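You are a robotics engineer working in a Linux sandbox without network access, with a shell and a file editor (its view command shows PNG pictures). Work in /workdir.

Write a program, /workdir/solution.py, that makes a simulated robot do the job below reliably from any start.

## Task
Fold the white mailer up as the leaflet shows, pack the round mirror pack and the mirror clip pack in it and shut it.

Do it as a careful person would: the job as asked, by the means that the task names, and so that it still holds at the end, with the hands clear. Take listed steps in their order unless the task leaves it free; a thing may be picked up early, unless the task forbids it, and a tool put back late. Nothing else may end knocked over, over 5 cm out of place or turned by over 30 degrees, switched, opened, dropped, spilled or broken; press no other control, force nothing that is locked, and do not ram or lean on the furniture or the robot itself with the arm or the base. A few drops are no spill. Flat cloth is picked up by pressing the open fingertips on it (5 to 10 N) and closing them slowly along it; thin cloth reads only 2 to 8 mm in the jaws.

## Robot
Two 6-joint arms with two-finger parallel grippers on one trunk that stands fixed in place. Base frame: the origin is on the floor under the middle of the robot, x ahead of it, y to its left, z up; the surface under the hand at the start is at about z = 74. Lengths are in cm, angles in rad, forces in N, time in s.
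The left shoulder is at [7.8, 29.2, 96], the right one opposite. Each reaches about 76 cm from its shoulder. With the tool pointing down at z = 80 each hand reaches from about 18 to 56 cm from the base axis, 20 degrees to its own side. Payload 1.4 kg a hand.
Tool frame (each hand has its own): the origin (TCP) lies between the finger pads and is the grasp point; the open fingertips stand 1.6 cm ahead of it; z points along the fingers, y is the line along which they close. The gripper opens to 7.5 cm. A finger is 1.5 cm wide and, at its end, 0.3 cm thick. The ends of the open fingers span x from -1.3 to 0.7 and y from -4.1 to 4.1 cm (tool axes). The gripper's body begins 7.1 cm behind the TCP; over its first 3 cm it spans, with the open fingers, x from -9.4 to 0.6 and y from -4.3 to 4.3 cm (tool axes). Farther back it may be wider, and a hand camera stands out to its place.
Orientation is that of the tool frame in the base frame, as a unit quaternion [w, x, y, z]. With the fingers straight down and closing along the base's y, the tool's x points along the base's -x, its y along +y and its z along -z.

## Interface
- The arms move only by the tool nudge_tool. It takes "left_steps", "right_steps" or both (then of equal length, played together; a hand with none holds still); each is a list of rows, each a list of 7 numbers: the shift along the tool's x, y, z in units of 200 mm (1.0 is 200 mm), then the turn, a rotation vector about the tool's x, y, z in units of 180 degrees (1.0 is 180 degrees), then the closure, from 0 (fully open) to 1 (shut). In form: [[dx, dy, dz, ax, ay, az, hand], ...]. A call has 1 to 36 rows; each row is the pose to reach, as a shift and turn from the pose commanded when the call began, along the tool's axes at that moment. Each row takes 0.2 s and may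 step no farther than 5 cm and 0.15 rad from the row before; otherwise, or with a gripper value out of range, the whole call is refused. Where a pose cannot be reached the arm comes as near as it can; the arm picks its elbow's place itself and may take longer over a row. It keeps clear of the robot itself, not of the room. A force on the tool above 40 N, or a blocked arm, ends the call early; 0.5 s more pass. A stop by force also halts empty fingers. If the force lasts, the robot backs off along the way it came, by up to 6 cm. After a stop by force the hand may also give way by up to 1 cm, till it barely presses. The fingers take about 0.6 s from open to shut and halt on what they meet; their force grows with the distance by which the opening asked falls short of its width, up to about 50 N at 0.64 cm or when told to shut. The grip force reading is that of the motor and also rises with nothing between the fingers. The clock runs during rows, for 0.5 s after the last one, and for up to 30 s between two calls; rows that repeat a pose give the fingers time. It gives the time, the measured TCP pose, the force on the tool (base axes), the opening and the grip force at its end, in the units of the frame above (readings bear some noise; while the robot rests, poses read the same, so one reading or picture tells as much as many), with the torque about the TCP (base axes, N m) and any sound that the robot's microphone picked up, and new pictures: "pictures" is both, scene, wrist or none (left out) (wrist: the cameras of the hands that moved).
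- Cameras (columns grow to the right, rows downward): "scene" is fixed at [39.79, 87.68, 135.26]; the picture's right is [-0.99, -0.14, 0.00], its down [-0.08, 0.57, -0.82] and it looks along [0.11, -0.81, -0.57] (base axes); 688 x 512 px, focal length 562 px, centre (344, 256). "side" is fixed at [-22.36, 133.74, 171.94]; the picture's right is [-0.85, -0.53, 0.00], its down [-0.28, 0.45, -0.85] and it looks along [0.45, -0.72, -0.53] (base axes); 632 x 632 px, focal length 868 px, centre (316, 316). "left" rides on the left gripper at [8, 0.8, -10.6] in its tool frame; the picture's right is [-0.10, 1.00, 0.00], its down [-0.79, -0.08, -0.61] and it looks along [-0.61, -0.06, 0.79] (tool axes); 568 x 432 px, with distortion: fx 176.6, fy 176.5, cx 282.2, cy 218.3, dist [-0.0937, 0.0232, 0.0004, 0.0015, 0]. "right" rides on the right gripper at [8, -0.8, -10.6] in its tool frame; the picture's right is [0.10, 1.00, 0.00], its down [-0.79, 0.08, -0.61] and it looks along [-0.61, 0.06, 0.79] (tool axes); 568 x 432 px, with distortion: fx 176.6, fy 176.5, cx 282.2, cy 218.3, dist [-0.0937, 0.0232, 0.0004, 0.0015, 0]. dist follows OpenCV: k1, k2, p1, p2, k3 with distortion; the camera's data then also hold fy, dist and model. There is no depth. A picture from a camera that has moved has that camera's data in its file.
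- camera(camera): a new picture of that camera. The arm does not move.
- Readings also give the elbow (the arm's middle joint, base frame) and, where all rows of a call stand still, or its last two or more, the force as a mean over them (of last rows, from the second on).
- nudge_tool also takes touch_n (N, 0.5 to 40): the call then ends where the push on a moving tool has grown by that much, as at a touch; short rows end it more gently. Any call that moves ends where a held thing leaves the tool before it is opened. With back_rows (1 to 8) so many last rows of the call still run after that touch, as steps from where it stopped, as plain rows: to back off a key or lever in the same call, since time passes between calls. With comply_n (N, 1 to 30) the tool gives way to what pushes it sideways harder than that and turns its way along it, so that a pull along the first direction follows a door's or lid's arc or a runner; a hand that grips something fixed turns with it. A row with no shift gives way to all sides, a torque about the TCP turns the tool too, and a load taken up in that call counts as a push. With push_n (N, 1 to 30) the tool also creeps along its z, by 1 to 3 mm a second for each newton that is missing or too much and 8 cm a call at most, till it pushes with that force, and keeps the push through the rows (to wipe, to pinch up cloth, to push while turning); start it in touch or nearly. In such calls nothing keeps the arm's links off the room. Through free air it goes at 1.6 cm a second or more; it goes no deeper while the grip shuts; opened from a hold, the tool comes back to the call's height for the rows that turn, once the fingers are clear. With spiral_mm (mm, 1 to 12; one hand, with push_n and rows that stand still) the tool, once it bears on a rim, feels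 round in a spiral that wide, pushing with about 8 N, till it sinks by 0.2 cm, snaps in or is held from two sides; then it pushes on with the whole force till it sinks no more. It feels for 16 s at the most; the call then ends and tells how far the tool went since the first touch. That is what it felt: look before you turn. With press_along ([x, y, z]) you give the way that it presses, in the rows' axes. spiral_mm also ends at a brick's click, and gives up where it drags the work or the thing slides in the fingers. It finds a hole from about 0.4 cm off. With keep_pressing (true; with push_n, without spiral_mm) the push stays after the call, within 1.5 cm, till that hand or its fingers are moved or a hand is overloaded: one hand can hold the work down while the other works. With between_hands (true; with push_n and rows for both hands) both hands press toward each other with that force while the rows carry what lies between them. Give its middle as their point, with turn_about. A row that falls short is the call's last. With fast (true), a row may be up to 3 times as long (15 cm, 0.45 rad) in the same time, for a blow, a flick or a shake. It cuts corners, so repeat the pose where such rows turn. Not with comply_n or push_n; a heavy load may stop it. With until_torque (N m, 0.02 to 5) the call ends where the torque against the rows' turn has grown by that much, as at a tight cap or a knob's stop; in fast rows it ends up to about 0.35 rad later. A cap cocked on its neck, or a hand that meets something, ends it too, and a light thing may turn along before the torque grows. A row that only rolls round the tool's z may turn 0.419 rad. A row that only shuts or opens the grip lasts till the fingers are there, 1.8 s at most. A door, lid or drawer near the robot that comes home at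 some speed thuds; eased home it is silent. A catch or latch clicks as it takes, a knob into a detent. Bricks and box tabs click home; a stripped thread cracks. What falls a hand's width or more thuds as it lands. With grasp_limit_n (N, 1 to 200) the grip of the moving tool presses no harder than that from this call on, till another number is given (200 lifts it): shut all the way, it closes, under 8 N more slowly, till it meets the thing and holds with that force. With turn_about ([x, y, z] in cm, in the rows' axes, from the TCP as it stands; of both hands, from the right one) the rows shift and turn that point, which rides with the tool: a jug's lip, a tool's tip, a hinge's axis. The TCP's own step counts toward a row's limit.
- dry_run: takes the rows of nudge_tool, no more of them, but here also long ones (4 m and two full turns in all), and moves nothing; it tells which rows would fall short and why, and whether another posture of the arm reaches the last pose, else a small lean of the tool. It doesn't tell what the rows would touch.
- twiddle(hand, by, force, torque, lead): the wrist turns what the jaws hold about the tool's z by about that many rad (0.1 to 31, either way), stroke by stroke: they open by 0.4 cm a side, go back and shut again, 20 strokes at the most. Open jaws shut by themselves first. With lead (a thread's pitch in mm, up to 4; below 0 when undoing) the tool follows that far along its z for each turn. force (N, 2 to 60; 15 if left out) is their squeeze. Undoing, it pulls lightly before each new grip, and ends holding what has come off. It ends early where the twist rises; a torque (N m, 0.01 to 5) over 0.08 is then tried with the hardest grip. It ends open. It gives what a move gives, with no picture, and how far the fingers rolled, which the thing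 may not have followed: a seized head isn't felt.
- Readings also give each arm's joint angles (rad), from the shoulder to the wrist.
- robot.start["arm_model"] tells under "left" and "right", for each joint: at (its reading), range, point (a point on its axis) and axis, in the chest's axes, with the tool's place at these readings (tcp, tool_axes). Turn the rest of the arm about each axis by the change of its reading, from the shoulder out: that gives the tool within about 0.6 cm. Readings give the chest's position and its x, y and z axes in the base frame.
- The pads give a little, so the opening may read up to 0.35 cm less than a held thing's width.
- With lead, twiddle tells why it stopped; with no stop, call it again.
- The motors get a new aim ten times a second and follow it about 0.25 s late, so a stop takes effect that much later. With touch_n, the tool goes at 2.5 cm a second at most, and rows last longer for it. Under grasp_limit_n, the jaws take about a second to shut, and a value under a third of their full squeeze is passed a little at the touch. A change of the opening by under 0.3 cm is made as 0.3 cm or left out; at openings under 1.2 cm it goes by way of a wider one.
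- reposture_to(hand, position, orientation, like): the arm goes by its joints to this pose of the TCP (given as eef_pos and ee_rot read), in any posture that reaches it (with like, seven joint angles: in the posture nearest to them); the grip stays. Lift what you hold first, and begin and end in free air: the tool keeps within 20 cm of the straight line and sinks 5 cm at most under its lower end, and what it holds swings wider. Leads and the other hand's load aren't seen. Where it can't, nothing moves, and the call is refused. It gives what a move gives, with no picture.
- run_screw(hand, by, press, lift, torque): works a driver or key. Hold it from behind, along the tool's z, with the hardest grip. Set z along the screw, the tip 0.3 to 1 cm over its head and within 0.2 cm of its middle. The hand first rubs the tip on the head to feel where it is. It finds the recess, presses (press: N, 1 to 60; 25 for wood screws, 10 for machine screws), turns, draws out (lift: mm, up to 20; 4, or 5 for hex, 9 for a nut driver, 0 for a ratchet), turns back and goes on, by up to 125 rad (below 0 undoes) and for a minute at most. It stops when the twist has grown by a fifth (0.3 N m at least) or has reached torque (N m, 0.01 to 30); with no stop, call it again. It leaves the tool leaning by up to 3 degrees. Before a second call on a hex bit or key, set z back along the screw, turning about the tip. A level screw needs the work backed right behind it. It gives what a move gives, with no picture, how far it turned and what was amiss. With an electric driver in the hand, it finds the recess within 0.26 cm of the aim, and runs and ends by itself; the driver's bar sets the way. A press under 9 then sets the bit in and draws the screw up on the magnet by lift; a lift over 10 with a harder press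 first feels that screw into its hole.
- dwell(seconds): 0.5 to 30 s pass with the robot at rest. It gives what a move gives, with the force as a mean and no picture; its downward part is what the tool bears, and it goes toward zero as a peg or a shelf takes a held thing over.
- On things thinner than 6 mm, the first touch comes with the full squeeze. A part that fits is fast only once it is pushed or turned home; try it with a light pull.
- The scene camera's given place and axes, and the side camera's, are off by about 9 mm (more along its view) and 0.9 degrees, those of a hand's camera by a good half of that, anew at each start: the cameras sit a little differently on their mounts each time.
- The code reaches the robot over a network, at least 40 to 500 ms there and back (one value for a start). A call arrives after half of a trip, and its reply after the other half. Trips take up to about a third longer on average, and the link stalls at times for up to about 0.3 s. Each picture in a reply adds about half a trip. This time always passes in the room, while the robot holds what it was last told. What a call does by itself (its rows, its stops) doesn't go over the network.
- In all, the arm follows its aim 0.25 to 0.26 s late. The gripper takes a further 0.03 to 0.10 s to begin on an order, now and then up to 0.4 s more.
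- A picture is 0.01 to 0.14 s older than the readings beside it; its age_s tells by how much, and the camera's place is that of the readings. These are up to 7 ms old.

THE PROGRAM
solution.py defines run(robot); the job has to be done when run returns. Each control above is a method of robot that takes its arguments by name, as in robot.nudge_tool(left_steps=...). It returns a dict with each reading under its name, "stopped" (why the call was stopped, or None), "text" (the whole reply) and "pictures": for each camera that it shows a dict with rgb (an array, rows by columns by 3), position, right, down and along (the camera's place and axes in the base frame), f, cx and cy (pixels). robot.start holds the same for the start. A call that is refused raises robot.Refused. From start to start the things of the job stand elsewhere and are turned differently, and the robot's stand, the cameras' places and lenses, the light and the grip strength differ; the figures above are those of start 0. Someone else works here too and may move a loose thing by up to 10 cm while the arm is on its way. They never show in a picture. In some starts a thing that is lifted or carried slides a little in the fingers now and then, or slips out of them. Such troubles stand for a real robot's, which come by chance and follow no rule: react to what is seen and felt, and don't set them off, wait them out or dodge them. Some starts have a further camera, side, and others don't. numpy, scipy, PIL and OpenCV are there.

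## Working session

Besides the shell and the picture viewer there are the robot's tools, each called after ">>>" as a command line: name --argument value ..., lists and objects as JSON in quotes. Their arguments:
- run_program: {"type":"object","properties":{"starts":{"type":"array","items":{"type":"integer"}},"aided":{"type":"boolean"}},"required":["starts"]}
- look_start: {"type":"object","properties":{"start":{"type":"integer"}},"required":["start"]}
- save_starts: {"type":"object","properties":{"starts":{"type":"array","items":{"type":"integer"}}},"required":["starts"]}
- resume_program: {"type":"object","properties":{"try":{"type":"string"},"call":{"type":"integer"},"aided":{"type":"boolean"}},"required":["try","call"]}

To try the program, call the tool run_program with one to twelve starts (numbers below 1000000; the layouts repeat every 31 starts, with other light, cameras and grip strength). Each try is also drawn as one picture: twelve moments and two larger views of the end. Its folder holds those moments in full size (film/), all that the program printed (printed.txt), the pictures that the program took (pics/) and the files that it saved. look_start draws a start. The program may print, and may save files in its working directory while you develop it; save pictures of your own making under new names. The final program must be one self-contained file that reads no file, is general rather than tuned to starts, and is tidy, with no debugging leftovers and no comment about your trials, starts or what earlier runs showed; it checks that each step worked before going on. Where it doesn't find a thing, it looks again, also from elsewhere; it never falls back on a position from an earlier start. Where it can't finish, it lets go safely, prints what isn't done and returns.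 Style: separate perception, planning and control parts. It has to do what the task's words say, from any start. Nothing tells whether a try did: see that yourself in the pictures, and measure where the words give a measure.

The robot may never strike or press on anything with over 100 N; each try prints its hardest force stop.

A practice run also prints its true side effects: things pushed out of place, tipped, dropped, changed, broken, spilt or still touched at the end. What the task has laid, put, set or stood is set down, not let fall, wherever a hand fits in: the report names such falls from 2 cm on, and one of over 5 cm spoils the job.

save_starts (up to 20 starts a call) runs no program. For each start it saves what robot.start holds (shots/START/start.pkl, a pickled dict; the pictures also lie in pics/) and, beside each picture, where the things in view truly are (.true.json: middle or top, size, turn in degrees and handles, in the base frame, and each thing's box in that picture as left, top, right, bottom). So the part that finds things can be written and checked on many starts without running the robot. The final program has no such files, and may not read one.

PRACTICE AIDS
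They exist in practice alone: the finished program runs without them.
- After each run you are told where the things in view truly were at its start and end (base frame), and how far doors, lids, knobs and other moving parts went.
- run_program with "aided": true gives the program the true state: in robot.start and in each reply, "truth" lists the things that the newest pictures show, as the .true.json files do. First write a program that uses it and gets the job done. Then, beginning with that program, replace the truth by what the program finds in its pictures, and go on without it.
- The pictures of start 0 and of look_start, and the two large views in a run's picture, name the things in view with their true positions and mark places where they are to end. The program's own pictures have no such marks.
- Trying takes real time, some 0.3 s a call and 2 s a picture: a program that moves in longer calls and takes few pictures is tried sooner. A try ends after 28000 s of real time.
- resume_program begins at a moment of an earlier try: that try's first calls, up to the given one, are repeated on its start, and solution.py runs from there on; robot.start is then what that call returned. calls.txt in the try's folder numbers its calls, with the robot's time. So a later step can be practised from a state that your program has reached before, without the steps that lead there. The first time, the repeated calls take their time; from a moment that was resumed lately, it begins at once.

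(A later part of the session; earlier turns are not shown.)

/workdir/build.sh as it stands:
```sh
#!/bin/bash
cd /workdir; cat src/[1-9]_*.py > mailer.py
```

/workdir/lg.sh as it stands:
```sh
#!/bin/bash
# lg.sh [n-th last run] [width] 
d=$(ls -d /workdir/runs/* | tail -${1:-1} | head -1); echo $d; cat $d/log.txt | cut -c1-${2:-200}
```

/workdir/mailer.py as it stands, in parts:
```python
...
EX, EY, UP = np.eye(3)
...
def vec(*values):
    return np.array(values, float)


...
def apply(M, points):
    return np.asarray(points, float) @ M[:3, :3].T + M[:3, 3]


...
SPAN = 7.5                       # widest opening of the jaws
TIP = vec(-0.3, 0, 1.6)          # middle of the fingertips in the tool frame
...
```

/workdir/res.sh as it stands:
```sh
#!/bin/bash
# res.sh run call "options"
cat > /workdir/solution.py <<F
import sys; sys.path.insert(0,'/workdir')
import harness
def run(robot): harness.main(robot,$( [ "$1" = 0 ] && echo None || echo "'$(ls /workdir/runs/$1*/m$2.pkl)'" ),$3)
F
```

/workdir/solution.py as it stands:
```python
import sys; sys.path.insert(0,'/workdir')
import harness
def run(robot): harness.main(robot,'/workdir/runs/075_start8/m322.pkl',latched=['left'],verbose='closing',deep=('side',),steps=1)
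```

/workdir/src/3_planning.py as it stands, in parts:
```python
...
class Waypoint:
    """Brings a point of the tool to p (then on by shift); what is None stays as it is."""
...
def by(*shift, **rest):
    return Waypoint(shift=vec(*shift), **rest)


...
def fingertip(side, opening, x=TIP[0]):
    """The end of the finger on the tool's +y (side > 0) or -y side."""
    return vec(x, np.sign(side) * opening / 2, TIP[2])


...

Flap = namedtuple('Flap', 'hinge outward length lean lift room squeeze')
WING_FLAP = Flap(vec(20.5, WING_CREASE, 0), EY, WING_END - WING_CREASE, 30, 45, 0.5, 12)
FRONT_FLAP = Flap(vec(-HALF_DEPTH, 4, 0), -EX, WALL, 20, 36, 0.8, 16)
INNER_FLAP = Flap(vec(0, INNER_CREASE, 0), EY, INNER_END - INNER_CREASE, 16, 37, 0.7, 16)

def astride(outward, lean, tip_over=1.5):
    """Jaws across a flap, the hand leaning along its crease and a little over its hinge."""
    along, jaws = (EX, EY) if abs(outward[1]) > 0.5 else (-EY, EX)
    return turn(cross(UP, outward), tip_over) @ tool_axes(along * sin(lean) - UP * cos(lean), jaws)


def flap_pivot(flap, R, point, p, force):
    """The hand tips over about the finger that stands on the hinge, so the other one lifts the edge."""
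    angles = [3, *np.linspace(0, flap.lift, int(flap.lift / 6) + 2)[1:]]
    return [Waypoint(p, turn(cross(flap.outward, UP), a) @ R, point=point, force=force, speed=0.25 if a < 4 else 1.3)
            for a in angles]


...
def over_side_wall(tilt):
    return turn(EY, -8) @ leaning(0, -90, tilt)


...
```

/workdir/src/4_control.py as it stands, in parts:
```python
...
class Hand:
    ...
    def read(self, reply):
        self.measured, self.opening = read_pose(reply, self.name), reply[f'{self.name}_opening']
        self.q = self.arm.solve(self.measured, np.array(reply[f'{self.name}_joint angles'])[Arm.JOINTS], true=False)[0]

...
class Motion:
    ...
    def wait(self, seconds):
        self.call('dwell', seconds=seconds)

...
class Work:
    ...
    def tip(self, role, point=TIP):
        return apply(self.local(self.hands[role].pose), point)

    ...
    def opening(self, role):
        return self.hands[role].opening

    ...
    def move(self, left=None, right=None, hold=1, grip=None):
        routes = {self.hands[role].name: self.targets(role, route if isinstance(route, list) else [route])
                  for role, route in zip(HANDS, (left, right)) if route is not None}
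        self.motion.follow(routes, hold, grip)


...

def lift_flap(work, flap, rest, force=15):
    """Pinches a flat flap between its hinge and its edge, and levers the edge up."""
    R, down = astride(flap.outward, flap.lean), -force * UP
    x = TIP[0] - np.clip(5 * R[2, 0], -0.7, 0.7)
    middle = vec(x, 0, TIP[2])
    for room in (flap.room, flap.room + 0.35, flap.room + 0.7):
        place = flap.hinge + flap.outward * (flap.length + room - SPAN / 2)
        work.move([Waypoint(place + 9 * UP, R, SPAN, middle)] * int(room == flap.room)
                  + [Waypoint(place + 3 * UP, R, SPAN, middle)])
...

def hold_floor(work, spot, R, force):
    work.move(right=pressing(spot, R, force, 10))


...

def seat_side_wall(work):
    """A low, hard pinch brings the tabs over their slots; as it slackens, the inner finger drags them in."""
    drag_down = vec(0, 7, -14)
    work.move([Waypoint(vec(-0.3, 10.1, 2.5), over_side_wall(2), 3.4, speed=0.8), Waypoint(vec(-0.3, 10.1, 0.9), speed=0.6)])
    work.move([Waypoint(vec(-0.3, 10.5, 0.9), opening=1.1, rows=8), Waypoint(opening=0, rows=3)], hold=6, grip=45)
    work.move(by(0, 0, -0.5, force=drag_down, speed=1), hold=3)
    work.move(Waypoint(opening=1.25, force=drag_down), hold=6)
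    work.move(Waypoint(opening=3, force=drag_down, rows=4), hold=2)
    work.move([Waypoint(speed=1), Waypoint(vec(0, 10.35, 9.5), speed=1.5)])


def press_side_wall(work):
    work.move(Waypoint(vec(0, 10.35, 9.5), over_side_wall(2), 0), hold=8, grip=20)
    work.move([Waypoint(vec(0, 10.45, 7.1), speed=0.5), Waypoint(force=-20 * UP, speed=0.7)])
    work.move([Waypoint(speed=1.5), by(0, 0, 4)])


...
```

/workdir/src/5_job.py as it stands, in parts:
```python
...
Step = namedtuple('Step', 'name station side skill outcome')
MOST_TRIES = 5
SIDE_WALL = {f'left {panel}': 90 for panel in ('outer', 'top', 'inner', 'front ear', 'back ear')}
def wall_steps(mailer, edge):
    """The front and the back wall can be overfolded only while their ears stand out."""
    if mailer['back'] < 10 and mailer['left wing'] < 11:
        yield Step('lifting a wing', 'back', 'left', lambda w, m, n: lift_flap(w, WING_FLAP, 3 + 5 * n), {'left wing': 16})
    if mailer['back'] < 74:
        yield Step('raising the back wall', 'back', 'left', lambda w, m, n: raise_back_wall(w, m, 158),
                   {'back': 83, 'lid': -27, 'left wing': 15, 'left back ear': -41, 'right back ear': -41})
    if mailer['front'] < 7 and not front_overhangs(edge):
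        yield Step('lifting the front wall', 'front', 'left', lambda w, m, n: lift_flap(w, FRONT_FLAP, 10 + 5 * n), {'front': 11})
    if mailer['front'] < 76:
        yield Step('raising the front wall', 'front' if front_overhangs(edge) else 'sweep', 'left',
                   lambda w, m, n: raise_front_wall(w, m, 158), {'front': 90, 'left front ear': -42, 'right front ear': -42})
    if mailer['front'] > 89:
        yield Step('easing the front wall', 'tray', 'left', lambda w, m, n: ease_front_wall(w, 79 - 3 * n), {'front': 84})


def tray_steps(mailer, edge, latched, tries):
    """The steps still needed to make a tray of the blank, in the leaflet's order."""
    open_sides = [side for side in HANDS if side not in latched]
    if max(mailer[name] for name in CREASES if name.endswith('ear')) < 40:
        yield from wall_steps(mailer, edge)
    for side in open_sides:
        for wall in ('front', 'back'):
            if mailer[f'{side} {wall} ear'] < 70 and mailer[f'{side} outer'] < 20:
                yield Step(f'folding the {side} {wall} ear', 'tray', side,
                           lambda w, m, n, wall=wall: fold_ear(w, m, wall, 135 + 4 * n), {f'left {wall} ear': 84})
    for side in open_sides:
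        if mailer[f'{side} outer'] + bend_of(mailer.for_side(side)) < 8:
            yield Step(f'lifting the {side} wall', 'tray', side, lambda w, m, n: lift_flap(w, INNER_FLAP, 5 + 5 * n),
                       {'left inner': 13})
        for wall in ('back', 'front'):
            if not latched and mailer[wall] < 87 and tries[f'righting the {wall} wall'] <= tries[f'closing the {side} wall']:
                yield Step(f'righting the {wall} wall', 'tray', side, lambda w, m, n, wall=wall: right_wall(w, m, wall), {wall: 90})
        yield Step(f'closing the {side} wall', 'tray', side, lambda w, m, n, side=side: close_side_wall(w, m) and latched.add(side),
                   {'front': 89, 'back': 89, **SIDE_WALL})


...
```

>>> resume_program --try "075_start8" --call 322 --aided true

```text
start 8: the program ran to its end; ended at 864 s after 45 calls; force stops 0; side effects: none; picture: runs/077_start8/film.png
truly, at the start (base frame, cm): white mailer middle [46.3, 6.8, 74.1], turned -51.0 degrees; round mirror pack middle [48.7, 37.5, 75.0], turned -66.0 degrees; white mailer inside top [46.6, 7.1, 74.3], turned -51.0 degrees; mirror clip pack middle [47.0, -31.8, 75.0], turned 175.0 degrees; white mailer front wall middle [38.5, 0.6, 74.1], turned to 0.0 degrees (shut 90.0, open 0.0); white mailer right front ear middle [47.0, -9.9, 74.1], turned to -0.0 degrees (shut 90.0, open 0.0); white mailer left front ear middle [30.1, 11.2, 74.1], turned to -0.0 degrees (shut 90.0, open 0.0); white mailer left inner wall middle [32.8, 23.6, 74.1], turned to 0.0 degrees (shut 90.0, open 0.0); white mailer right outer wall middle [55.2, -4.3, 74.1], turned to 0.0 degrees (shut 90.0, open 0.0); white mailer right wall top middle [57.5, -7.1, 74.1], turned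 to 0.0 degrees (shut 90.0, open 0.0); white mailer left wall top middle [35.1, 20.8, 74.1], turned to 0.0 degrees (shut 90.0, open 0.0); white mailer right inner wall middle [59.7, -10.0, 74.1], turned to 0.0 degrees (shut 90.0, open 0.0); white mailer left outer wall middle [37.4, 17.9, 74.1], turned to 0.0 degrees (shut 90.0, open 0.0); white mailer left back ear middle [45.6, 23.5, 74.1], turned to 0.0 degrees (shut 90.0, open 0.0); white mailer back wall middle [54.1, 13.1, 74.1], turned to -0.0 degrees (shut 90.0, open 0.0); white mailer right back ear middle [62.4, 2.5, 74.1], turned to 0.0 degrees (shut 90.0, open 0.0)
truly, at the end (base frame, cm): white mailer middle [40.4, 0.5, 74.1], turned -90.0 degrees; round mirror pack middle [37.3, 44.2, 75.0], turned 161.0 degrees; white mailer inside top [40.8, 0.5, 74.3], turned -90.0 degrees; mirror clip pack middle [36.9, -42.9, 75.0], turned -159.0 degrees; white mailer left wall top middle [40.3, 11.0, 80.9], turned to 81.5 degrees (shut 90.0, open 0.0); white mailer left outer wall middle [40.3, 11.3, 77.5], turned to 89.6 degrees (shut 90.0, open 0.0); white mailer left lid wing middle [50.0, 12.7, 86.8], turned to 14.4 degrees (shut 90.0, open 0.0); white mailer left inner wall middle [40.3, 10.6, 77.6], turned to 97.9 degrees (shut 90.0, open 0.0); white mailer left back ear middle [44.0, 11.0, 77.4], turned to 89.6 degrees (shut 90.0, open 0.0); white mailer front wall middle [33.7, 0.4, 77.5], turned to 89.3 degrees (shut 90.0, open 0.0); white mailer lid middle [50.6, 0.6, 86.4], turned to -31.0 degrees (shut 90.0, open 0.0); white mailer back wall middle [47.1, 0.5, 77.5], turned to 89.1 degrees (shut 90.0, open 0.0); white mailer tuck flap middle [55.6, 0.6, 94.4], turned to 0.1 degrees (shut 90.0, open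 0.0); white mailer right wall top middle [40.5, -10.0, 80.9], turned to 83.3 degrees (shut 90.0, open 0.0); white mailer right outer wall middle [40.5, -10.4, 77.5], turned to 89.6 degrees (shut 90.0, open 0.0); white mailer right lid wing middle [50.8, -11.7, 86.4], turned to -1.4 degrees (shut 90.0, open 0.0)
truly, parts that move: white mailer front wall turns from 90 (shut) to 0 (open) degrees: 0 at the start, 0 to 89.3 on the way, 89.3 at the end; white mailer right front ear turns from 90 (shut) to 0 (open) degrees: -0 at the start, -0 to 89.9 on the way, 89.6 at the end; white mailer left front ear turns from 90 (shut) to 0 (open) degrees: -0 at the start, -0 to 89.6 on the way, 89.6 at the end; white mailer left inner wall turns from 90 (shut) to 0 (open) degrees: 0 at the start, 0 to 97.9 on the way, 97.9 at the end; white mailer right outer wall turns from 90 (shut) to 0 (open) degrees: 0 at the start, 0 to 90.3 on the way, 89.6 at the end; white mailer right wall top turns from 90 (shut) to 0 (open) degrees: 0 at the start, -1.7 to 99.5 on the way, 83.3 at the end; white mailer left wall top turns from 90 (shut) to 0 (open) degrees: 0 at the start, 0 to 81.6 on the way, 81.5 at the end; white mailer right inner wall turns from 90 (shut) to 0 (open) degrees: 0 at the start, 0 to 107.9 on the way, 96 at the end
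```

```bash
cd /workdir && ./lg.sh 1 150 | sed -n 5,18p
```

```text
[331 813]     . l [-0.6 23.1  0.7] err [-0.1 -0.4  0.1] F [ 4.  4. -4.] o 0.0 >>  rt=2 ri=20
[333 819]     . l [-0.6  9.6  3.4] err [-0.2 -0.4  0.7] F [-6.  5.  5.] o 2.35 >>  rfe=90 rbe=90 ro=90 rt=100 ri=56 l=-30
[335 821]     . l [-0.1  9.2  1.4] err [ 0.2 -0.9  0.5] rot [-2. -0.  0.] F [1. 0. 5.] o 3.4 >>  ro=89 rt=98 ri=56
[337 825]     . l [-0.  10.5  1.4] err [ 0.3 -0.   0.5] F [ 7. -5.  1.] o 0.9 >>  ro=90 rt=72 ri=108
[339 828]     . l [-0.3 11.   0.9] err [-0.   0.5  0.5] F [-1. -7. 21.] o 0.9 >>  
[340 830]   ! heard: click, click
[341 830]     . l [-0.3 11.3 -0.1] err [-0.   0.8 -0.5] rot [ 2.  0. -0.] F [ 0. -9. 17.] o 1.35 >>  rt=82 ri=98
[343 832]     . l [-0.3 12.1 -0. ] err [-0.   1.6 -0.4] rot [3. 0. 0.] F [ 1. -6. 17.] o 3.05 >>  f=89 l=-31
[345 836]     . l [ 0.2 10.7  9.5] err [0.2 0.3 0. ] F [-1.  1. -3.] o 3.02 >>  b=89 ri=97
[347 840]     . l [ 0.2 10.7  9.7] err [0.2 0.3 0.2] F [-2.  0. -3.] o 0.07 >>  
[349 844]     . l [-0.  10.9  6.6] err [-0.   0.5 -0.5] F [-0. -0. 22.] o 0.07 >>  rt=83 ri=96
[351 846]     . l [ 0.3 10.6 11.5] err [0.3 0.2 0.4] F [-1.  0. -2.] o 0.07 >>  
[353 849]     . r [ 0.2 -5.3 10.2] err [0.2 0.2 0.2] F [-1.  0. -2.] o 0.0 >>  
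[358 853]    (40.5 -0.0 -0.1) rfe=90 rbe=90 ro=90 rt=90 ri=90 
```

```bash
cd /workdir && sed -i 's/drag_down = vec(0, 7, -14)/drag_down = vec(0, 5.5, -14)/; s/Waypoint(vec(0, 10.35, 9.5), speed=1.5)\])/Waypoint(vec(0, 10.2, 9.5), speed=1.5)])/; s/Waypoint(vec(0, 10.35, 9.5), over_side_wall(2), 0)/Waypoint(vec(0, 10.2, 9.5), over_side_wall(2), 0)/; s/Waypoint(vec(0, 10.45, 7.1), speed=0.5)/Waypoint(vec(0, 10.2, 7.1), speed=0.5)/' src/4_control.py && ./build.sh; ./res.sh 075_start1 202 "verbose='lifting the left',deep=('side',),steps=5"
```

```text
(no output)
```

>>> resume_program --try "075_start1" --call 202 --aided true

```text
start 1: the program ran to its end; ended at 721 s after 111 calls; force stops 1, the hardest at 40 N; side effects: none; picture: runs/078_start1/film.png
truly, at the start (base frame, cm): white mailer middle [41.9, 0.4, 74.1], turned -102.0 degrees; round mirror pack middle [47.3, 37.3, 75.0], turned 138.0 degrees; white mailer inside top [42.3, 0.3, 74.3], turned -102.0 degrees; mirror clip pack middle [47.7, -33.3, 75.0], turned -54.0 degrees; white mailer right front ear middle [29.4, -10.8, 74.1], turned to -0.0 degrees (shut 90.0, open 0.0); white mailer left front ear middle [35.0, 15.6, 74.1], turned to -0.0 degrees (shut 90.0, open 0.0); white mailer right outer wall middle [38.9, -13.5, 74.1], turned to 0.0 degrees (shut 90.0, open 0.0); white mailer right wall top middle [38.1, -17.1, 74.1], turned to 0.0 degrees (shut 90.0, open 0.0); white mailer left wall top middle [45.6, 17.9, 74.1], turned to 0.0 degrees (shut 90.0, open 0.0); white mailer left outer wall middle [44.8, 14.3, 74.1], turned to 0.0 degrees (shut 90.0, open 0.0); white mailer right inner wall middle [37.4, -20.7, 74.1], turned to 0.0 degrees (shut 90.0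, open 0.0); white mailer left inner wall middle [46.3, 21.4, 74.1], turned to 0.0 degrees (shut 90.0, open 0.0); white mailer front wall middle [32.1, 2.4, 74.1], turned to 0.0 degrees (shut 90.0, open 0.0); white mailer right back ear middle [48.7, -14.9, 74.1], turned to 0.0 degrees (shut 90.0, open 0.0); white mailer left back ear middle [54.3, 11.5, 74.1], turned to 0.0 degrees (shut 90.0, open 0.0); white mailer back wall middle [51.7, -1.7, 74.1], turned to -0.0 degrees (shut 90.0, open 0.0)
truly, at the end (base frame, cm): white mailer middle [40.5, -0.2, 74.1], turned -90.0 degrees; round mirror pack middle [37.9, 43.4, 75.0], turned 160.0 degrees; white mailer inside top [40.9, -0.2, 74.3], turned -90.0 degrees; mirror clip pack middle [37.1, -43.6, 75.0], turned 20.0 degrees; white mailer left wall top middle [40.5, 10.3, 80.9], turned to 79.2 degrees (shut 90.0, open 0.0); white mailer right front ear middle [36.5, -11.1, 77.6], turned to 80.8 degrees (shut 90.0, open 0.0); white mailer left front ear middle [36.6, 10.4, 77.6], turned to 89.6 degrees (shut 90.0, open 0.0); white mailer left outer wall middle [40.5, 10.7, 77.5], turned to 89.6 degrees (shut 90.0, open 0.0); white mailer left inner wall middle [40.5, 10.0, 77.7], turned to 100.0 degrees (shut 90.0, open 0.0); white mailer right inner wall middle [40.3, -21.7, 74.2], turned to -0.1 degrees (shut 90.0, open 0.0); white mailer right wall top middle [40.4, -18.1, 74.2], turned to 0.2 degrees (shut 90.0, open 0.0); white mailer left lid wing middle [51.6, 11.9, 86.3], turned to 14.4 degrees (shut 90.0, open 0.0); white mailer right outer wall middle [40.4, -14.4, 74.2], turned to 0.3 degrees (shut 90.0, open 0.0); white mailer right back ear middle [44.4, -11.0, 77.7], turned to 83.5 degrees (shut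 90.0, open 0.0); white mailer left back ear middle [44.5, 10.3, 77.7], turned to 89.6 degrees (shut 90.0, open 0.0); white mailer right lid wing middle [51.9, -12.5, 85.9], turned to 0.0 degrees (shut 90.0, open 0.0)
truly, parts that move: white mailer right front ear turns from 90 (shut) to 0 (open) degrees: -0 at the start, -68.8 to 136.6 on the way, 80.8 at the end; white mailer left front ear turns from 90 (shut) to 0 (open) degrees: -0 at the start, -68.8 to 135.7 on the way, 89.6 at the end; white mailer right outer wall turns from 90 (shut) to 0 (open) degrees: 0 at the start, 0 to 0.4 on the way, 0.3 at the end; white mailer right wall top turns from 90 (shut) to 0 (open) degrees: 0 at the start, 0 to 0.3 on the way, 0.2 at the end; white mailer left wall top turns from 90 (shut) to 0 (open) degrees: 0 at the start, -1.6 to 98.3 on the way, 79.2 at the end; white mailer left outer wall turns from 90 (shut) to 0 (open) degrees: 0 at the start, -0.1 to 90.3 on the way, 89.6 at the end; white mailer right inner wall turns from 90 (shut) to 0 (open) degrees: 0 at the start, -0.1 to 0 on the way, -0.1 at the end; white mailer left inner wall turns from 90 (shut) to 0 (open) degrees: 0 at the start, 0 to 113.4 on the way, 100 at the end
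Trouble with lifting the left wall: the fingers did not catch the edge of a flap
Trouble with closing the left wall: stopped in row 2 (left hand): the force on the tool passed its limit at 40 N (the readings are from after the stop)
```

```bash
cd /workdir && ./lg.sh 1 130
```

```text
/workdir/runs/078_start1
[207 555]    (40.4 2.0 -3.0)  
[207 555] == lifting the left wall 
[209 558]     . l [ 0.2 21.5  2.9] err [-0.5 -0.1 -0.3] F [ 1. -1.  2.] o 7.49 >>  
[211 561]     . l [ 0.3 21.5 -0.1] err [-0.4 -0.1 -0.3] F [ 3. -2. 17.] o 7.49 >>  
[213 562]     . l [ 0.2 21.5 -0.1] err [-0.5 -0.1 -0.3] F [ 1. -1. 17.] o 6.65 >> (40.3 2.2 -3.1) 
[215 569]     . l [ 0.2 21.9 -0. ] err [-0.4  0.3 -0.2] F [ 2.  3. 17.] o 5.35 >>  
[217 571]     . l [ 0.8 21.9  2.4] err [0.2 0.3 0.2] F [-1.  1. -3.] o 5.0 >> (40.4 2.1 -3.6) 
[219 572]     . l [ 0.7 22.1  3.3] err [0.  0.1 0.1] F [-0. -0. -3.] o 7.49 >>  
[221 575]     . l [ 0.2 22.1 -0.1] err [-0.5  0.1 -0.3] F [ 4. -2. 17.] o 7.49 >>  
[223 577]     . l [ 0.2 22.  -0.1] err [-0.5  0.1 -0.3] F [ 1. -1. 17.] o 6.19 >> (40.3 2.6 -3.4) 
[225 581]     . l [ 0.2 22.3 -0. ] err [-0.5  0.4 -0.2] F [ 1.  2. 18.] o 5.14 >>  
[227 583]     . l [ 1.  22.2  2.4] err [0.3 0.2 0.2] F [-0.  1. -3.] o 4.9 >> (40.3 2.3 -3.6) lo=1 lt=0
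[229 584]     . l [ 0.8 22.4  3.3] err [0.2 0.1 0.1] F [-1. -0. -3.] o 7.49 >>  
[231 587]     . l [ 0.2 22.4 -0. ] err [-0.4  0.1 -0.2] F [ 2. -0. 16.] o 7.49 >>  lo=-0
[233 589]     . l [ 0.2 22.4 -0.1] err [-0.5  0.1 -0.2] F [ 1. -0. 16.] o 5.81 >> (40.2 2.8 -3.9) 
[235 592]     . l [ 0.2 22.6 -0.1] err [-0.5  0.3 -0.3] F [-0.  1. 16.] o 5.11 >>  
[237 594]     . l [ 1.  22.6  2.3] err [0.3 0.3 0.1] F [-1.  1. -3.] o 4.93 >>  lo=1 lt=0
[237 594] PRINT Trouble with lifting the left wall: the fingers did not catch the edge of a flap
[239 596]     . l [42.5 24.5  2.4] err [-0.   0.1  0.1] F [-1.  0. -2.] o 4.93 >>  
[241 598]     . l [40.7 24.8  9.3] err [ 0.1 -0.   0.3] F [-1.  0. -2.] o 4.93 >>  
[243 599]     . l [41.1 24.7 15.3] err [ 0.5 -0.1  0.5] F [-0. -0. -2.] o 4.93 >>  
[246 601]     . l [34.4 18.1 17.2] err [ 0.1 -0.   0.1] F [ 4. -1.  1.] o 0.0 >>  
[248 602]     . l [34.3 18.1 17.4] err [ 0.  -0.   0.2] F [-0.  1. -4.] o 0.0 >>  
[254 605]    (40.2 2.7 -4.1)  
[255 608] == moving the mailer for tray 
[265 627]    (39.9 0.0 -0.0) f=89 
[265 627] == lifting the left wall 1
[267 630]     . l [ 0.2 21.7  3.1] err [-0.5  0.1 -0.1] F [ 0. -2.  1.] o 7.49 >>  
[269 633]     . l [ 0.2 21.6 -0.1] err [-0.4 -0.  -0.3] F [-0. -2. 17.] o 7.49 >>  
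[271 635]     . l [ 0.2 21.5 -0.1] err [-0.5 -0.1 -0.3] F [ 1. -0. 16.] o 6.54 >> (39.8 0.2 -0.2) 
[273 641]     . l [ 0.2 21.9 -0. ] err [-0.4  0.3 -0.2] F [ 1.  0. 17.] o 5.49 >>  
[275 644]     . l [ 0.5 20.8  2.2] err [-0.1 -0.2  0.4] F [-3.  3. 20.] o 5.46 >>  lt=1 li=37
[278 659]     . l [ 0.7 26.1  9.6] err [0.  0.1 0.2] F [ 4. -1. -1.] o 7.46 >>  lt=-2 li=14 b=77
[283 661]    (39.8 0.1 -0.3) li=12 
[283 661] == righting the back wall 
[293 677]    (39.8 0.0 0.2) b=92 
[293 677] == closing the left wall 
[300 705]   STOP stopped in row 2 (left hand): the force on the tool passed its limit at 40 N (the readings are from after the sto
[300 705] PRINT Trouble with closing the left wall: stopped in row 2 (left hand): the force on the tool passed its limit at 40 N (
[313 720]    (39.9 0.1 0.1) f=86 b=87 l=-36 lfe=92 lbe=90 lo=91 lt=90 li=90 
[313 720] END
```

```bash
cd /workdir && python3 - <<'F'
p='src/4_control.py'; s=open(p).read()
old=s[s.index("def seat_side_wall("):s.index("def press_side_wall(")]
new='''def seat_side_wall(work):
    """A low, hard pinch brings the tabs over their slots; then the inner finger drags them in."""
    outward = 5.5 * EY
    work.move([Waypoint(vec(-0.3, 10.1, 2.5), over_side_wall(2), 3.4, speed=0.8), Waypoint(vec(-0.3, 10.1, 0.9), speed=0.6)])
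    work.move([Waypoint(vec(-0.3, 10.5, 0.9), opening=1.1, rows=8), Waypoint(opening=0, rows=3)], hold=6, grip=45)
    work.move([Waypoint(force=outward - 6 * UP, speed=1), Waypoint(opening=1.25, force=outward - 6 * UP)], hold=3)
    work.move(by(0, 0, -0.5, force=outward - 16 * UP, rows=12), hold=2)
    work.move([Waypoint(opening=3, force=-12 * UP, rows=4), Waypoint(speed=1), Waypoint(vec(0, 10.2, 9.5), speed=1.5)])


'''
s=s.replace(old,new)
old=s[s.index("def lift_flap("):s.index("def hold_floor(")]
new='''def lift_flap(work, flap, tries, force=15):
    """Pinches a flat flap between its hinge and its edge, and levers the edge up."""
    R, down = astride(flap.outward, flap.lean), -force * UP
    room = flap.room + (0, 0.35, -0.25, 0.7)[tries % 4]
    middle = vec(TIP[0] - np.clip(5 * R[2, 0], -0.7, 0.7), 0, TIP[2])
    aim = place = flap.hinge + flap.outward * (flap.length + room - SPAN / 2)
    work.move([Waypoint(place + 9 * UP, R, SPAN, middle), Waypoint(place + 3 * UP, point=middle)])
    for retry in (True, True, False):
        work.move([Waypoint(aim + UP, point=middle, speed=1), Waypoint(aim, point=middle, speed=0.4),
                   Waypoint(force=down, speed=1)])
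        error = (work.tip('left', middle) - place) @ flap.outward
        if abs(error) < 0.2 or not retry:
            break
        aim = aim - error * flap.outward
        work.move([Waypoint(speed=1.5), by(0, 0, 1.5, speed=1)])
    work.move(Waypoint(opening=SPAN - (room + error + 0.3), force=down), hold=4, grip=30)
    work.move(Waypoint(opening=flap.length - 1, force=down), grip=flap.squeeze)
    pivot = fingertip(-R[:, 1] @ flap.outward, work.opening('left'), middle[0])
    work.move(flap_pivot(flap, R, pivot, apply(work.aim('left'), pivot) * (1, 1, 0) + 0.1 * UP, down))
    work.wait(flap.rest + 4 * tries)
    work.move([Waypoint(opening=SPAN, force=0.8 * down), Waypoint(speed=1), by(*(2 * flap.outward + 2.6 * UP), speed=1),
               by(*(3 * flap.outward + 5 * UP), R=R)])


'''
s=s.replace(old,new)
open(p,'w').write(s)
p='src/3_planning.py'; s=open(p).read()
s=s.replace("lift room squeeze')","lift room squeeze rest')").replace("30, 45, 0.5, 12)","30, 45, 0.5, 12, 3)").replace("20, 36, 0.8, 16)","20, 36, 0.8, 16, 10)").replace("16, 37, 0.7, 16)","16, 37, 0.7, 16, 5)")
open(p,'w').write(s)
p='src/5_job.py'; s=open(p).read()
s=s.replace("WING_FLAP, 3 + 5 * n)","WING_FLAP, n)").replace("FRONT_FLAP, 10 + 5 * n)","FRONT_FLAP, n)").replace("INNER_FLAP, 5 + 5 * n)","INNER_FLAP, n)")
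s=s.replace("MOST_TRIES = 5","MOST_TRIES = 6")
open(p,'w').write(s)
F
./build.sh; cat ops.py | sed -n '/^def swing/,/^def [a-z]*(.*):$/p' | head -40; ./res.sh 075_start1 202 "verbose='zz',deep=('side',)"
```

```text
def swing(b,e1=22):
    e0=91-b.ang.get('l',0); w=[]
    for e in np.linspace(e0+8,e1,7):
        u=np.interp(e,[30,95],[1,0]); R=aim(1,-83+25*u,22+36*u); p,F=lidpt('left',e,0,(23.5,6),R,'l'); w.append(W(p=p,R=R,g=1,F=F['l'][:3,2]*np.interp(e,[20,e0],[1.1,0]),v=1.2))
    b.go(left=[{**w[0],'p':w[0]['p']+[0,9,0],'v':3},w[0]]); b.go(left=w[1:4]); b.state('left'); tframe(b,('side','left','right')); b.go(left=w[4:]); b.state('left'); tframe(b,('side','left','right'))
    b.go(left=[{**x,'F':0*Z} for x in w[-2:-5:-1]]+[W(d=[0,3,4])])
def tuckpath(b,y=1,r=4):
def swing(b,e1=20):
    e0=91-b.ang.get('l',0)
    def wp(e,f=1):
        u=np.interp(e,[30,95],[1,0]); R=aim(1,-83+20*u,22+30*u); p,F=lidpt('left',e,0,(23.5,5.3-2*u),R,'l'); Fv=f*F['l'][:3,2]*np.interp(e,[20,e0-15,e0],[1.3,.6,0]); return W(p=p+.08*Fv,R=R,g=1,F=Fv,v=1.2)
    x=wp(e0+6); b.go(left=[{**x,'p':x['p']+[-1,7,1],'v':3},x]); frontstop(b)
    b.go(left=[wp(e) for e in np.linspace(e0-5,52,5)]); b.state('left'); tframe(b,('side','left','right'))
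    b.go(right=[W(d=[-1.5,0,0]),W(d=[-1,-14,5],R=aim(-1,-30,60))])
    b.go(left=[wp(e) for e in np.linspace(44,e1,4)]); b.state('left'); tframe(b,('side','left','right')); b.call('dwell',seconds=10)
    b.go(left=[wp(e,0) for e in (32,44,56,66)]+[W(d=[0,3,4])])
def frontstop(b,y=3.5):
def swing(b,e1=3):
    e0=89-b.ang['l']
    def wp(e,f=1):
        R=Rz(15)@poke(1,np.interp(e,[0,110],[72,16])); p,F=lidpt('left',e,0,(23,0),R,'l'); Fv=f*F['l'][:3,2]*np.interp(e,[0,e0-15,e0],[3.5,1.3,0]); return W(p=p+.08*Fv,R=R,g=1,F=Fv,v=1.2)
    x=wp(e0+10); R=poke(0,38); p=touch('right','fw',{'fw':90},(-10.5,0),R,0)
    b.go(left=[W(p=[-6,1,22],R=Rz(-90)@Ry(-10)@Rx(-20)@DOWN),W(p=[0,0,29],R=Rz(15)@poke(1,48)),W(p=[16,0,29],R=Rz(15)@poke(1,30)),{**x,'p':x['p']+[4,0,3],'v':3},x])
    b.go(right=[W(p=p+[-5,0,4],R=R,g=0),W(p=p+[-1.5,0,0]),W(p=p,v=1)])
    b.go(left=[wp(e) for e in np.linspace(e0,55,6)]); b.state('left'); tframe(b,('side','left','right'))
    b.go(right=W(d=[-9,0,3]))
    b.go(left=[wp(e) for e in np.linspace(46,e1,5)]); b.state('left'); tframe(b,('side','left','right')); b.call('dwell',seconds=10)
    b.go(left=[wp(e,0) for e in (15,28,41,54)]+[W(p=[12,0,13],R=poke(1,45))])
def backstop(b):
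def swing(b,e1=38):
    e0=89-b.ang['l']
    def wp(e,f=1):
        R=Rz(15)@poke(1,np.interp(e,[0,110],[72,16])); p,F=lidpt('left',e,0,(23,0),R,'l'); Fv=f*F['l'][:3,2]*np.interp(e,[0,e0-15,e0],[3.5,1.3,0]); return W(p=p+.08*Fv,R=R,g=1,F=Fv,v=1.2)
    x=wp(e0+10); R=poke(0,38); p=touch('right','fw',{'fw':90},(-10.5,0),R,0)
    b.go(left=[W(p=[-6,1,22],R=Rz(-90)@Ry(-10)@Rx(-20)@DOWN),W(p=[-3,0,30],R=Rz(15)@poke(1,48)),W(p=[16,0,29],R=Rz(15)@poke(1,30)),{**x,'p':x['p']+[4,0,3],'v':3},x])
    b.go(right=[W(p=p+[-5,0,4],R=R,g=0),W(p=p+[-1.5,0,0]),W(p=p,v=1)])
    b.go(left=[wp(e) for e in np.linspace(e0,e1,7)]); b.state('left'); tframe(b,('side','left','right'))
    b.go(left=[wp(e,0) for e in (46,54,62,70)]+[W(p=[12,0,14],R=poke(1,45))],right=[W(),W(),W(),W(),W(d=[-6,0,3])])
def backstop(b):
def swing(b,e1=12):
```

>>> resume_program --try "075_start1" --call 202 --aided true

```text
start 1: the program ran to its end; ended at 1242 s after 316 calls; force stops 1, the hardest at 40 N; side effects: none; picture: runs/079_start1/film.png
truly, at the start (base frame, cm): white mailer middle [41.9, 0.4, 74.1], turned -102.0 degrees; round mirror pack middle [47.3, 37.3, 75.0], turned 138.0 degrees; white mailer inside top [42.3, 0.3, 74.3], turned -102.0 degrees; mirror clip pack middle [47.7, -33.3, 75.0], turned -54.0 degrees; white mailer right front ear middle [29.4, -10.8, 74.1], turned to -0.0 degrees (shut 90.0, open 0.0); white mailer left front ear middle [35.0, 15.6, 74.1], turned to -0.0 degrees (shut 90.0, open 0.0); white mailer right outer wall middle [38.9, -13.5, 74.1], turned to 0.0 degrees (shut 90.0, open 0.0); white mailer right wall top middle [38.1, -17.1, 74.1], turned to 0.0 degrees (shut 90.0, open 0.0); white mailer left wall top middle [45.6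, 17.9, 74.1], turned to 0.0 degrees (shut 90.0, open 0.0); white mailer left outer wall middle [44.8, 14.3, 74.1], turned to 0.0 degrees (shut 90.0, open 0.0); white mailer right inner wall middle [37.4, -20.7, 74.1], turned to 0.0 degrees (shut 90.0, open 0.0); white mailer left inner wall middle [46.3, 21.4, 74.1], turned to 0.0 degrees (shut 90.0, open 0.0); white mailer front wall middle [32.1, 2.4, 74.1], turned to 0.0 degrees (shut 90.0, open 0.0); white mailer right back ear middle [48.7, -14.9, 74.1], turned to 0.0 degrees (shut 90.0, open 0.0); white mailer left back ear middle [54.3, 11.5, 74.1], turned to 0.0 degrees (shut 90.0, open 0.0); white mailer back wall middle [51.7, -1.7, 74.1], turned to -0.0 degrees (shut 90.0, open 0.0)
truly, at the end (base frame, cm): white mailer middle [38.9, -2.7, 74.1], turned -2.0 degrees; white mailer front wall middle [38.6, -9.4, 77.5], turned to 89.3 degrees (shut 90.0, open 0.0); white mailer back wall middle [39.2, 3.8, 77.5], turned to 91.1 degrees (shut 90.0, open 0.0); white mailer tuck flap middle [38.6, -9.1, 77.4], turned to 88.7 degrees (shut 90.0, open 0.0); white mailer left front ear middle [28.3, -6.0, 77.4], turned to 89.6 degrees (shut 90.0, open 0.0); white mailer left wall top middle [28.4, -2.3, 80.8], turned to 90.6 degrees (shut 90.0, open 0.0); white mailer lid middle [38.9, -2.7, 80.6], turned to 91.0 degrees (shut 90.0, open 0.0); white mailer left lid wing middle [29.6, -2.4, 78.1], turned to 99.7 degrees (shut 90.0, open 0.0); white mailer left outer wall middle [28.1, -2.3, 77.5], turned to 89.6 degrees (shut 90.0, open 0.0); white mailer right wall top middle [49.4, -3.2, 80.8], turned to 91.7 degrees (shut 90.0, open 0.0); white mailer right inner wall middle [49.0, -3.2, 77.5], turned to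 87.7 degrees (shut 90.0, open 0.0); white mailer right outer wall middle [49.8, -3.2, 77.5], turned to 89.6 degrees (shut 90.0, open 0.0)
truly, parts that move: white mailer right front ear turns from 90 (shut) to 0 (open) degrees: -0 at the start, -0 to 90 on the way, 89.6 at the end; white mailer left front ear turns from 90 (shut) to 0 (open) degrees: -0 at the start, -0 to 90 on the way, 89.6 at the end; white mailer right outer wall turns from 90 (shut) to 0 (open) degrees: 0 at the start, -0.1 to 90.4 on the way, 89.6 at the end; white mailer right wall top turns from 90 (shut) to 0 (open) degrees: 0 at the start, -1.4 to 99.4 on the way, 91.7 at the end; white mailer left wall top turns from 90 (shut) to 0 (open) degrees: 0 at the start, -1.6 to 98 on the way, 90.6 at the end; white mailer left outer wall turns from 90 (shut) to 0 (open) degrees: 0 at the start, -0.1 to 90.4 on the way, 89.6 at the end; white mailer right inner wall turns from 90 (shut) to 0 (open) degrees: 0 at the start, -0.1 to 110.4 on the way, 87.7 at the end; white mailer left inner wall turns from 90 (shut) to 0 (open) degrees: 0 at the start, 0 to 113 on the way, 88.8 at the end
Trouble with closing the right wall: stopped in row 5 (right hand): the force on the tool passed its limit at 40 N (the readings are from after the stop)
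The mailer is folded, packed and shut.
```

```bash
cd /workdir && ./lg.sh 1 130
```

```text
/workdir/runs/079_start1
[207 555]    (40.4 2.0 -3.0)  
[207 555] == lifting the left wall 
[219 579]    (40.3 2.1 -3.3) li=10 
[219 579] == righting the back wall 
[229 595]    (40.4 2.0 -1.6) b=92 
[229 595] == righting the front wall 
[239 611]    (40.5 1.9 -1.6) f=92 
[239 611] == closing the left wall 
[246 642]   ! heard: click, click
[256 662]    (40.6 2.0 -1.7) f=88 lfe=90 lbe=90 lo=90 lt=90 li=90 
[256 662] == lifting the right wall 
[268 686]    (40.6 2.0 -2.2) ri=9 
[268 686] == closing the right wall 
[271 706]   ! stopped in row 27 (right hand): the held thing left the tool; the commanded pose is now the measured one
[271 706]   STOP stopped in row 27 (right hand): the held thing left the tool; the commanded pose is now the measured one
[274 714]   STOP stopped in row 5 (right hand): the force on the tool passed its limit at 40 N (the readings are from after the st
[274 714] PRINT Trouble with closing the right wall: stopped in row 5 (right hand): the force on the tool passed its limit at 40 N
[287 729]    (40.4 1.0 -2.4) rfe=85 ro=92 rt=90 ri=90 | TRUE rbe=90 
[287 729] == closing the right wall 1
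[293 749]   ! heard: click, click
[304 773]    (40.4 0.9 -2.4) rfe=90 rbe=90 
[306 776]   pack round  [36.45 43.82 74.03] 162 true [37.04 43.63 75.03] 160.0 0
[312 780]    (40.4 0.9 -2.5)  
[313 783] == packing the round mirror pack 
[315 786]   pack round  [36.69 43.81 74.03] 160 true [37.04 43.63 75.03] 160.0 0
[324 806]   pack round  [41.19  4.79 74.33] 86 true [40.97  5.16 75.33] 86.0 0
[327 812]   pack mirror [ 36.45 -43.49  74.03] 23 true [ 36.76 -43.37  75.03] 20.0 0
[333 816]    (40.4 0.9 -2.4)  
[334 819] == packing the mirror clip pack 
[336 822]   pack mirror [ 36.57 -43.57  74.03] 21 true [ 36.76 -43.37  75.03] 20.0 0
[345 843]   pack mirror [40.89 -2.43 74.33] 88 true [40.72 -2.85 75.33] 88.0 0
[351 850]    (40.4 0.9 -2.4)  
[351 850] == creasing the left wing 
[366 890]    (40.7 0.9 -3.6) l=-21 lw=60 
[366 890] == folding the left wing 
[377 934]    (41.2 0.4 -6.9) lw=102 
[378 938] == moving the mailer for lid flaps 
[388 956]    (40.8 0.0 -0.7)  
[388 956] == creasing the right wing 
[403 996]    (40.9 -0.0 -0.8) l=-20 rw=56 | TRUE off(0.3 0.2 0.0) 
[403 996] == folding the right wing 
[413 1039]    (41.5 0.5 3.7) rw=102 | TRUE off(0.2 0.3 0.1) 
[414 1043] == moving the mailer for tuck 
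[424 1061]    (42.1 -2.0 18.9)  | TRUE tk=0 off(0.3 0.3 0.3) 
[424 1061] == creasing the tuck flap 
[439 1120]    (42.2 -2.2 18.9) tk=58 
[440 1123] == moving the mailer for shut 
[450 1146]    (38.4 -2.5 89.4) tk=61 rw=106 | TRUE rw=100 
[450 1146] == lowering the lid 
[462 1173]    (38.4 -2.7 88.4) l=13 | TRUE rw=100 
[462 1173] == shutting the lid 
[470 1191]    tuck (57, 65)
[475 1193]    tuck (46, 67)
[480 1196]    tuck (36, 68)
[485 1197]    tuck (31, 74)
[490 1199]    tuck (30, 86)
[495 1200]    tuck (31, 101)
[500 1202]    tuck (31, 105)
[505 1204]    tuck (23, 104)
[510 1206]    tuck (18, 103)
[518 1242]    (38.5 -2.5 88.2) l=88 tk=87 
[518 1242] PRINT The mailer is folded, packed and shut.
[518 1242] END
```

```bash
cd /workdir && ./res.sh 079_start1 256 "verbose='the right wall',deep=('side',),steps=2"; cat runs/079_start1/calls.txt | sed -n 266,276p | cut -c1-200
```

```text
266 686.5 s camera
267 686.6 s camera
268 686.8 s camera
269 694.5 s nudge_tool
270 698.9 s nudge_tool
271 705.5 s nudge_tool
272 707.5 s nudge_tool
273 712.2 s nudge_tool
274 713.7 s nudge_tool
275 715.3 s nudge_tool
276 717.1 s nudge_tool
```

>>> resume_program --try "079_start1" --call 256 --aided true

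```text
start 1: the program ran to its end; ended at 751 s after 61 calls; force stops 0; side effects: none; picture: runs/080_start1/film.png
truly, at the start (base frame, cm): white mailer middle [41.9, 0.4, 74.1], turned -102.0 degrees; round mirror pack middle [47.3, 37.3, 75.0], turned 138.0 degrees; white mailer inside top [42.3, 0.3, 74.3], turned -102.0 degrees; mirror clip pack middle [47.7, -33.3, 75.0], turned -54.0 degrees; white mailer right front ear middle [29.4, -10.8, 74.1], turned to -0.0 degrees (shut 90.0, open 0.0); white mailer left front ear middle [35.0, 15.6, 74.1], turned to -0.0 degrees (shut 90.0, open 0.0); white mailer right outer wall middle [38.9, -13.5, 74.1], turned to 0.0 degrees (shut 90.0, open 0.0); white mailer right wall top middle [38.1, -17.1, 74.1], turned to 0.0 degrees (shut 90.0, open 0.0); white mailer left wall top middle [45.6, 17.9, 74.1], turned to 0.0 degrees (shut 90.0, open 0.0); white mailer left outer wall middle [44.8, 14.3, 74.1], turned to 0.0 degrees (shut 90.0, open 0.0); white mailer right inner wall middle [37.4, -20.7, 74.1], turned to 0.0 degrees (shut 90.0, open 0.0); white mailer left inner wall middle [46.3, 21.4, 74.1], turned to 0.0 degrees (shut 90.0, open 0.0); white mailer front wall middle [32.1, 2.4, 74.1], turned to 0.0 degrees (shut 90.0, open 0.0); white mailer right back ear middle [48.7, -14.9, 74.1], turned to 0.0 degrees (shut 90.0, open 0.0); white mailer left back ear middle [54.3, 11.5, 74.1], turned to 0.0 degrees (shut 90.0, open 0.0); white mailer back wall middle [51.7, -1.7, 74.1], turned to -0.0 degrees (shut 90.0, open 0.0)
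truly, at the end (base frame, cm): white mailer middle [41.3, 1.7, 74.1], turned -93.0 degrees; round mirror pack middle [37.9, 43.4, 75.0], turned 160.0 degrees; white mailer inside top [41.7, 1.6, 74.3], turned -93.0 degrees; mirror clip pack middle [37.1, -43.6, 75.0], turned 20.0 degrees; white mailer left wall top middle [41.8, 12.2, 80.8], turned to 92.0 degrees (shut 90.0, open 0.0); white mailer left front ear middle [38.1, 12.3, 77.4], turned to 89.6 degrees (shut 90.0, open 0.0); white mailer left outer wall middle [41.8, 12.5, 77.5], turned to 89.6 degrees (shut 90.0, open 0.0); white mailer left inner wall middle [41.8, 11.8, 77.5], turned to 87.3 degrees (shut 90.0, open 0.0); white mailer left lid wing middle [51.7, 13.3, 86.7], turned to 16.4 degrees (shut 90.0, open 0.0); white mailer left back ear middle [45.5, 12.0, 77.4], turned to 89.6 degrees (shut 90.0, open 0.0); white mailer front wall middle [34.6, 2.0, 77.5], turned to 89.2 degrees (shut 90.0, open 0.0); white mailer lid middle [51.7, 1.2, 86.2], turned to -32.9 degrees (shut 90.0, open 0.0); white mailer back wall middle [48.0, 1.3, 77.5], turned to 89.1 degrees (shut 90.0, open 0.0); white mailer tuck flap middle [56.9, 0.9, 94.1], turned to 0.2 degrees (shut 90.0, open 0.0); white mailer right wall top middle [40.8, -8.8, 80.8], turned to 92.9 degrees (shut 90.0, open 0.0); white mailer right inner wall middle [40.8, -8.5, 77.5], turned to 86.5 degrees (shut 90.0, open 0.0)
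truly, parts that move: white mailer right front ear turns from 90 (shut) to 0 (open) degrees: -0 at the start, -0 to 90 on the way, 89.6 at the end; white mailer left front ear turns from 90 (shut) to 0 (open) degrees: -0 at the start, -0 to 90 on the way, 89.6 at the end; white mailer right outer wall turns from 90 (shut) to 0 (open) degrees: 0 at the start, -0.8 to 90.4 on the way, 89.6 at the end; white mailer right wall top turns from 90 (shut) to 0 (open) degrees: 0 at the start, -1.6 to 99.4 on the way, 92.9 at the end; white mailer left wall top turns from 90 (shut) to 0 (open) degrees: 0 at the start, -1.6 to 98 on the way, 92 at the end; white mailer left outer wall turns from 90 (shut) to 0 (open) degrees: 0 at the start, -0.1 to 90.4 on the way, 89.6 at the end; white mailer right inner wall turns from 90 (shut) to 0 (open) degrees: 0 at the start, -0.1 to 109.4 on the way, 86.5 at the end; white mailer left inner wall turns from 90 (shut) to 0 (open) degrees: 0 at the start, 0 to 113 on the way, 87.3 at the end
```

```bash
cd /workdir && ./lg.sh 1 130
```

```text
/workdir/runs/080_start1
[261 664]    (40.5 2.1 -1.6)  
[261 664] == lifting the right wall 
[263 666]     . l [ 0.3 21.8  3. ] err [-0.4  0.2 -0.1] F [ 0. -1.  1.] o 7.46 >>  
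[265 669]     . l [ 0.4 21.7  0.1] err [-0.3  0.1 -0.1] F [ 1. -1. 17.] o 7.46 >>  
[267 671]     . l [ 0.3 21.8  0.1] err [-0.3  0.2 -0.1] F [-0. -1. 18.] o 6.4 >> (40.5 1.7 -1.8) b=88
[269 674]     . l [ 0.4 22.   0.1] err [-0.3  0.4 -0.1] F [ 1.  3. 18.] o 5.67 >>  
[271 676]     . l [ 0.6 20.9  2.2] err [-0.1 -0.1  0.2] rot [-2.  1.  1.] F [-2.  5. 21.] o 5.67 >>  rw=-6 ro=-1 rt=1 ri=36 b=87
[274 686]     . l [ 1.  26.1  9.7] err [0.3 0.1 0.2] F [ 5. -2. -0.] o 7.46 >> (40.7 2.0 -2.3) rw=-2 ro=0 rt=-2 ri=13 b=87 l=-31
[279 688]    (40.7 2.0 -2.4) ri=8 
[279 688] == closing the right wall 
[281 696]     . r [-0.3 -5.4  0.2] err [-0.3  0.1  0.2] F [ 2.  1. 17.] o 0.0 >>  
[283 701]     . l [-0.4 23.1  0.8] err [ 0.1 -0.3  0.2] F [ 4.  4. -2.] o 0.0 >>  rt=2 ri=19
[285 707]     . l [-0.5  9.6  3.4] err [-0.1 -0.4  0.7] F [-5.  6.  5.] o 2.13 >>  rfe=90 rbe=90 ro=90 rt=99 ri=60
[287 709]     . l [-0.3  9.3  1.3] err [ 0.  -0.8  0.4] rot [-2. -0.  0.] F [-1.  1.  3.] o 3.39 >>  ro=89 rt=98 ri=59
[289 713]     . l [-0.1 10.3  1.5] err [ 0.2 -0.2  0.6] F [ 5. -6.  0.] o 0.91 >>  ro=90 rt=71 ri=109
[290 716]   ! heard: click, click
[291 716]     . l [-0.4 11.   0.6] err [-0.1  0.5 -0.3] F [-1. -5.  6.] o 1.26 >>  rt=81 ri=99
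[293 719]     . l [-0.5 11.  -0. ] err [-0.2  0.5 -0.4] F [-1. -5. 18.] o 1.26 >>  rt=82
[295 723]     . l [ 0.  10.   9.7] err [ 0.  -0.2  0.2] F [-1.  1. -3.] o 2.97 >>  ri=98
[297 727]     . l [-0.1  9.9  9.7] err [-0.1 -0.3  0.2] F [-0.  1. -3.] o 0.0 >>  
[299 731]     . l [-0.3 10.   6.6] err [-0.3 -0.2 -0.5] F [ 1. -0. 22.] o 0.0 >>  ro=90 rt=94 ri=86
[301 733]     . l [ 0.   9.8 11.6] err [ 0.  -0.4  0.5] F [-0.  1. -3.] o 0.0 >>  ro=90 rt=93
[303 736]     . r [ 0.1 -5.3 10.3] err [0.1 0.2 0.3] F [-1.  0. -3.] o 0.0 >>  l=-33
[308 740]    (40.9 1.9 -2.3) rfe=90 rbe=90 ro=90 rt=90 ri=90 
[310 744]   pack round  [36.37 43.79 74.03] 162 true [37.04 43.63 75.03] 160.0 0
[316 747]    (40.8 1.9 -2.5)  
[317 751] END
```

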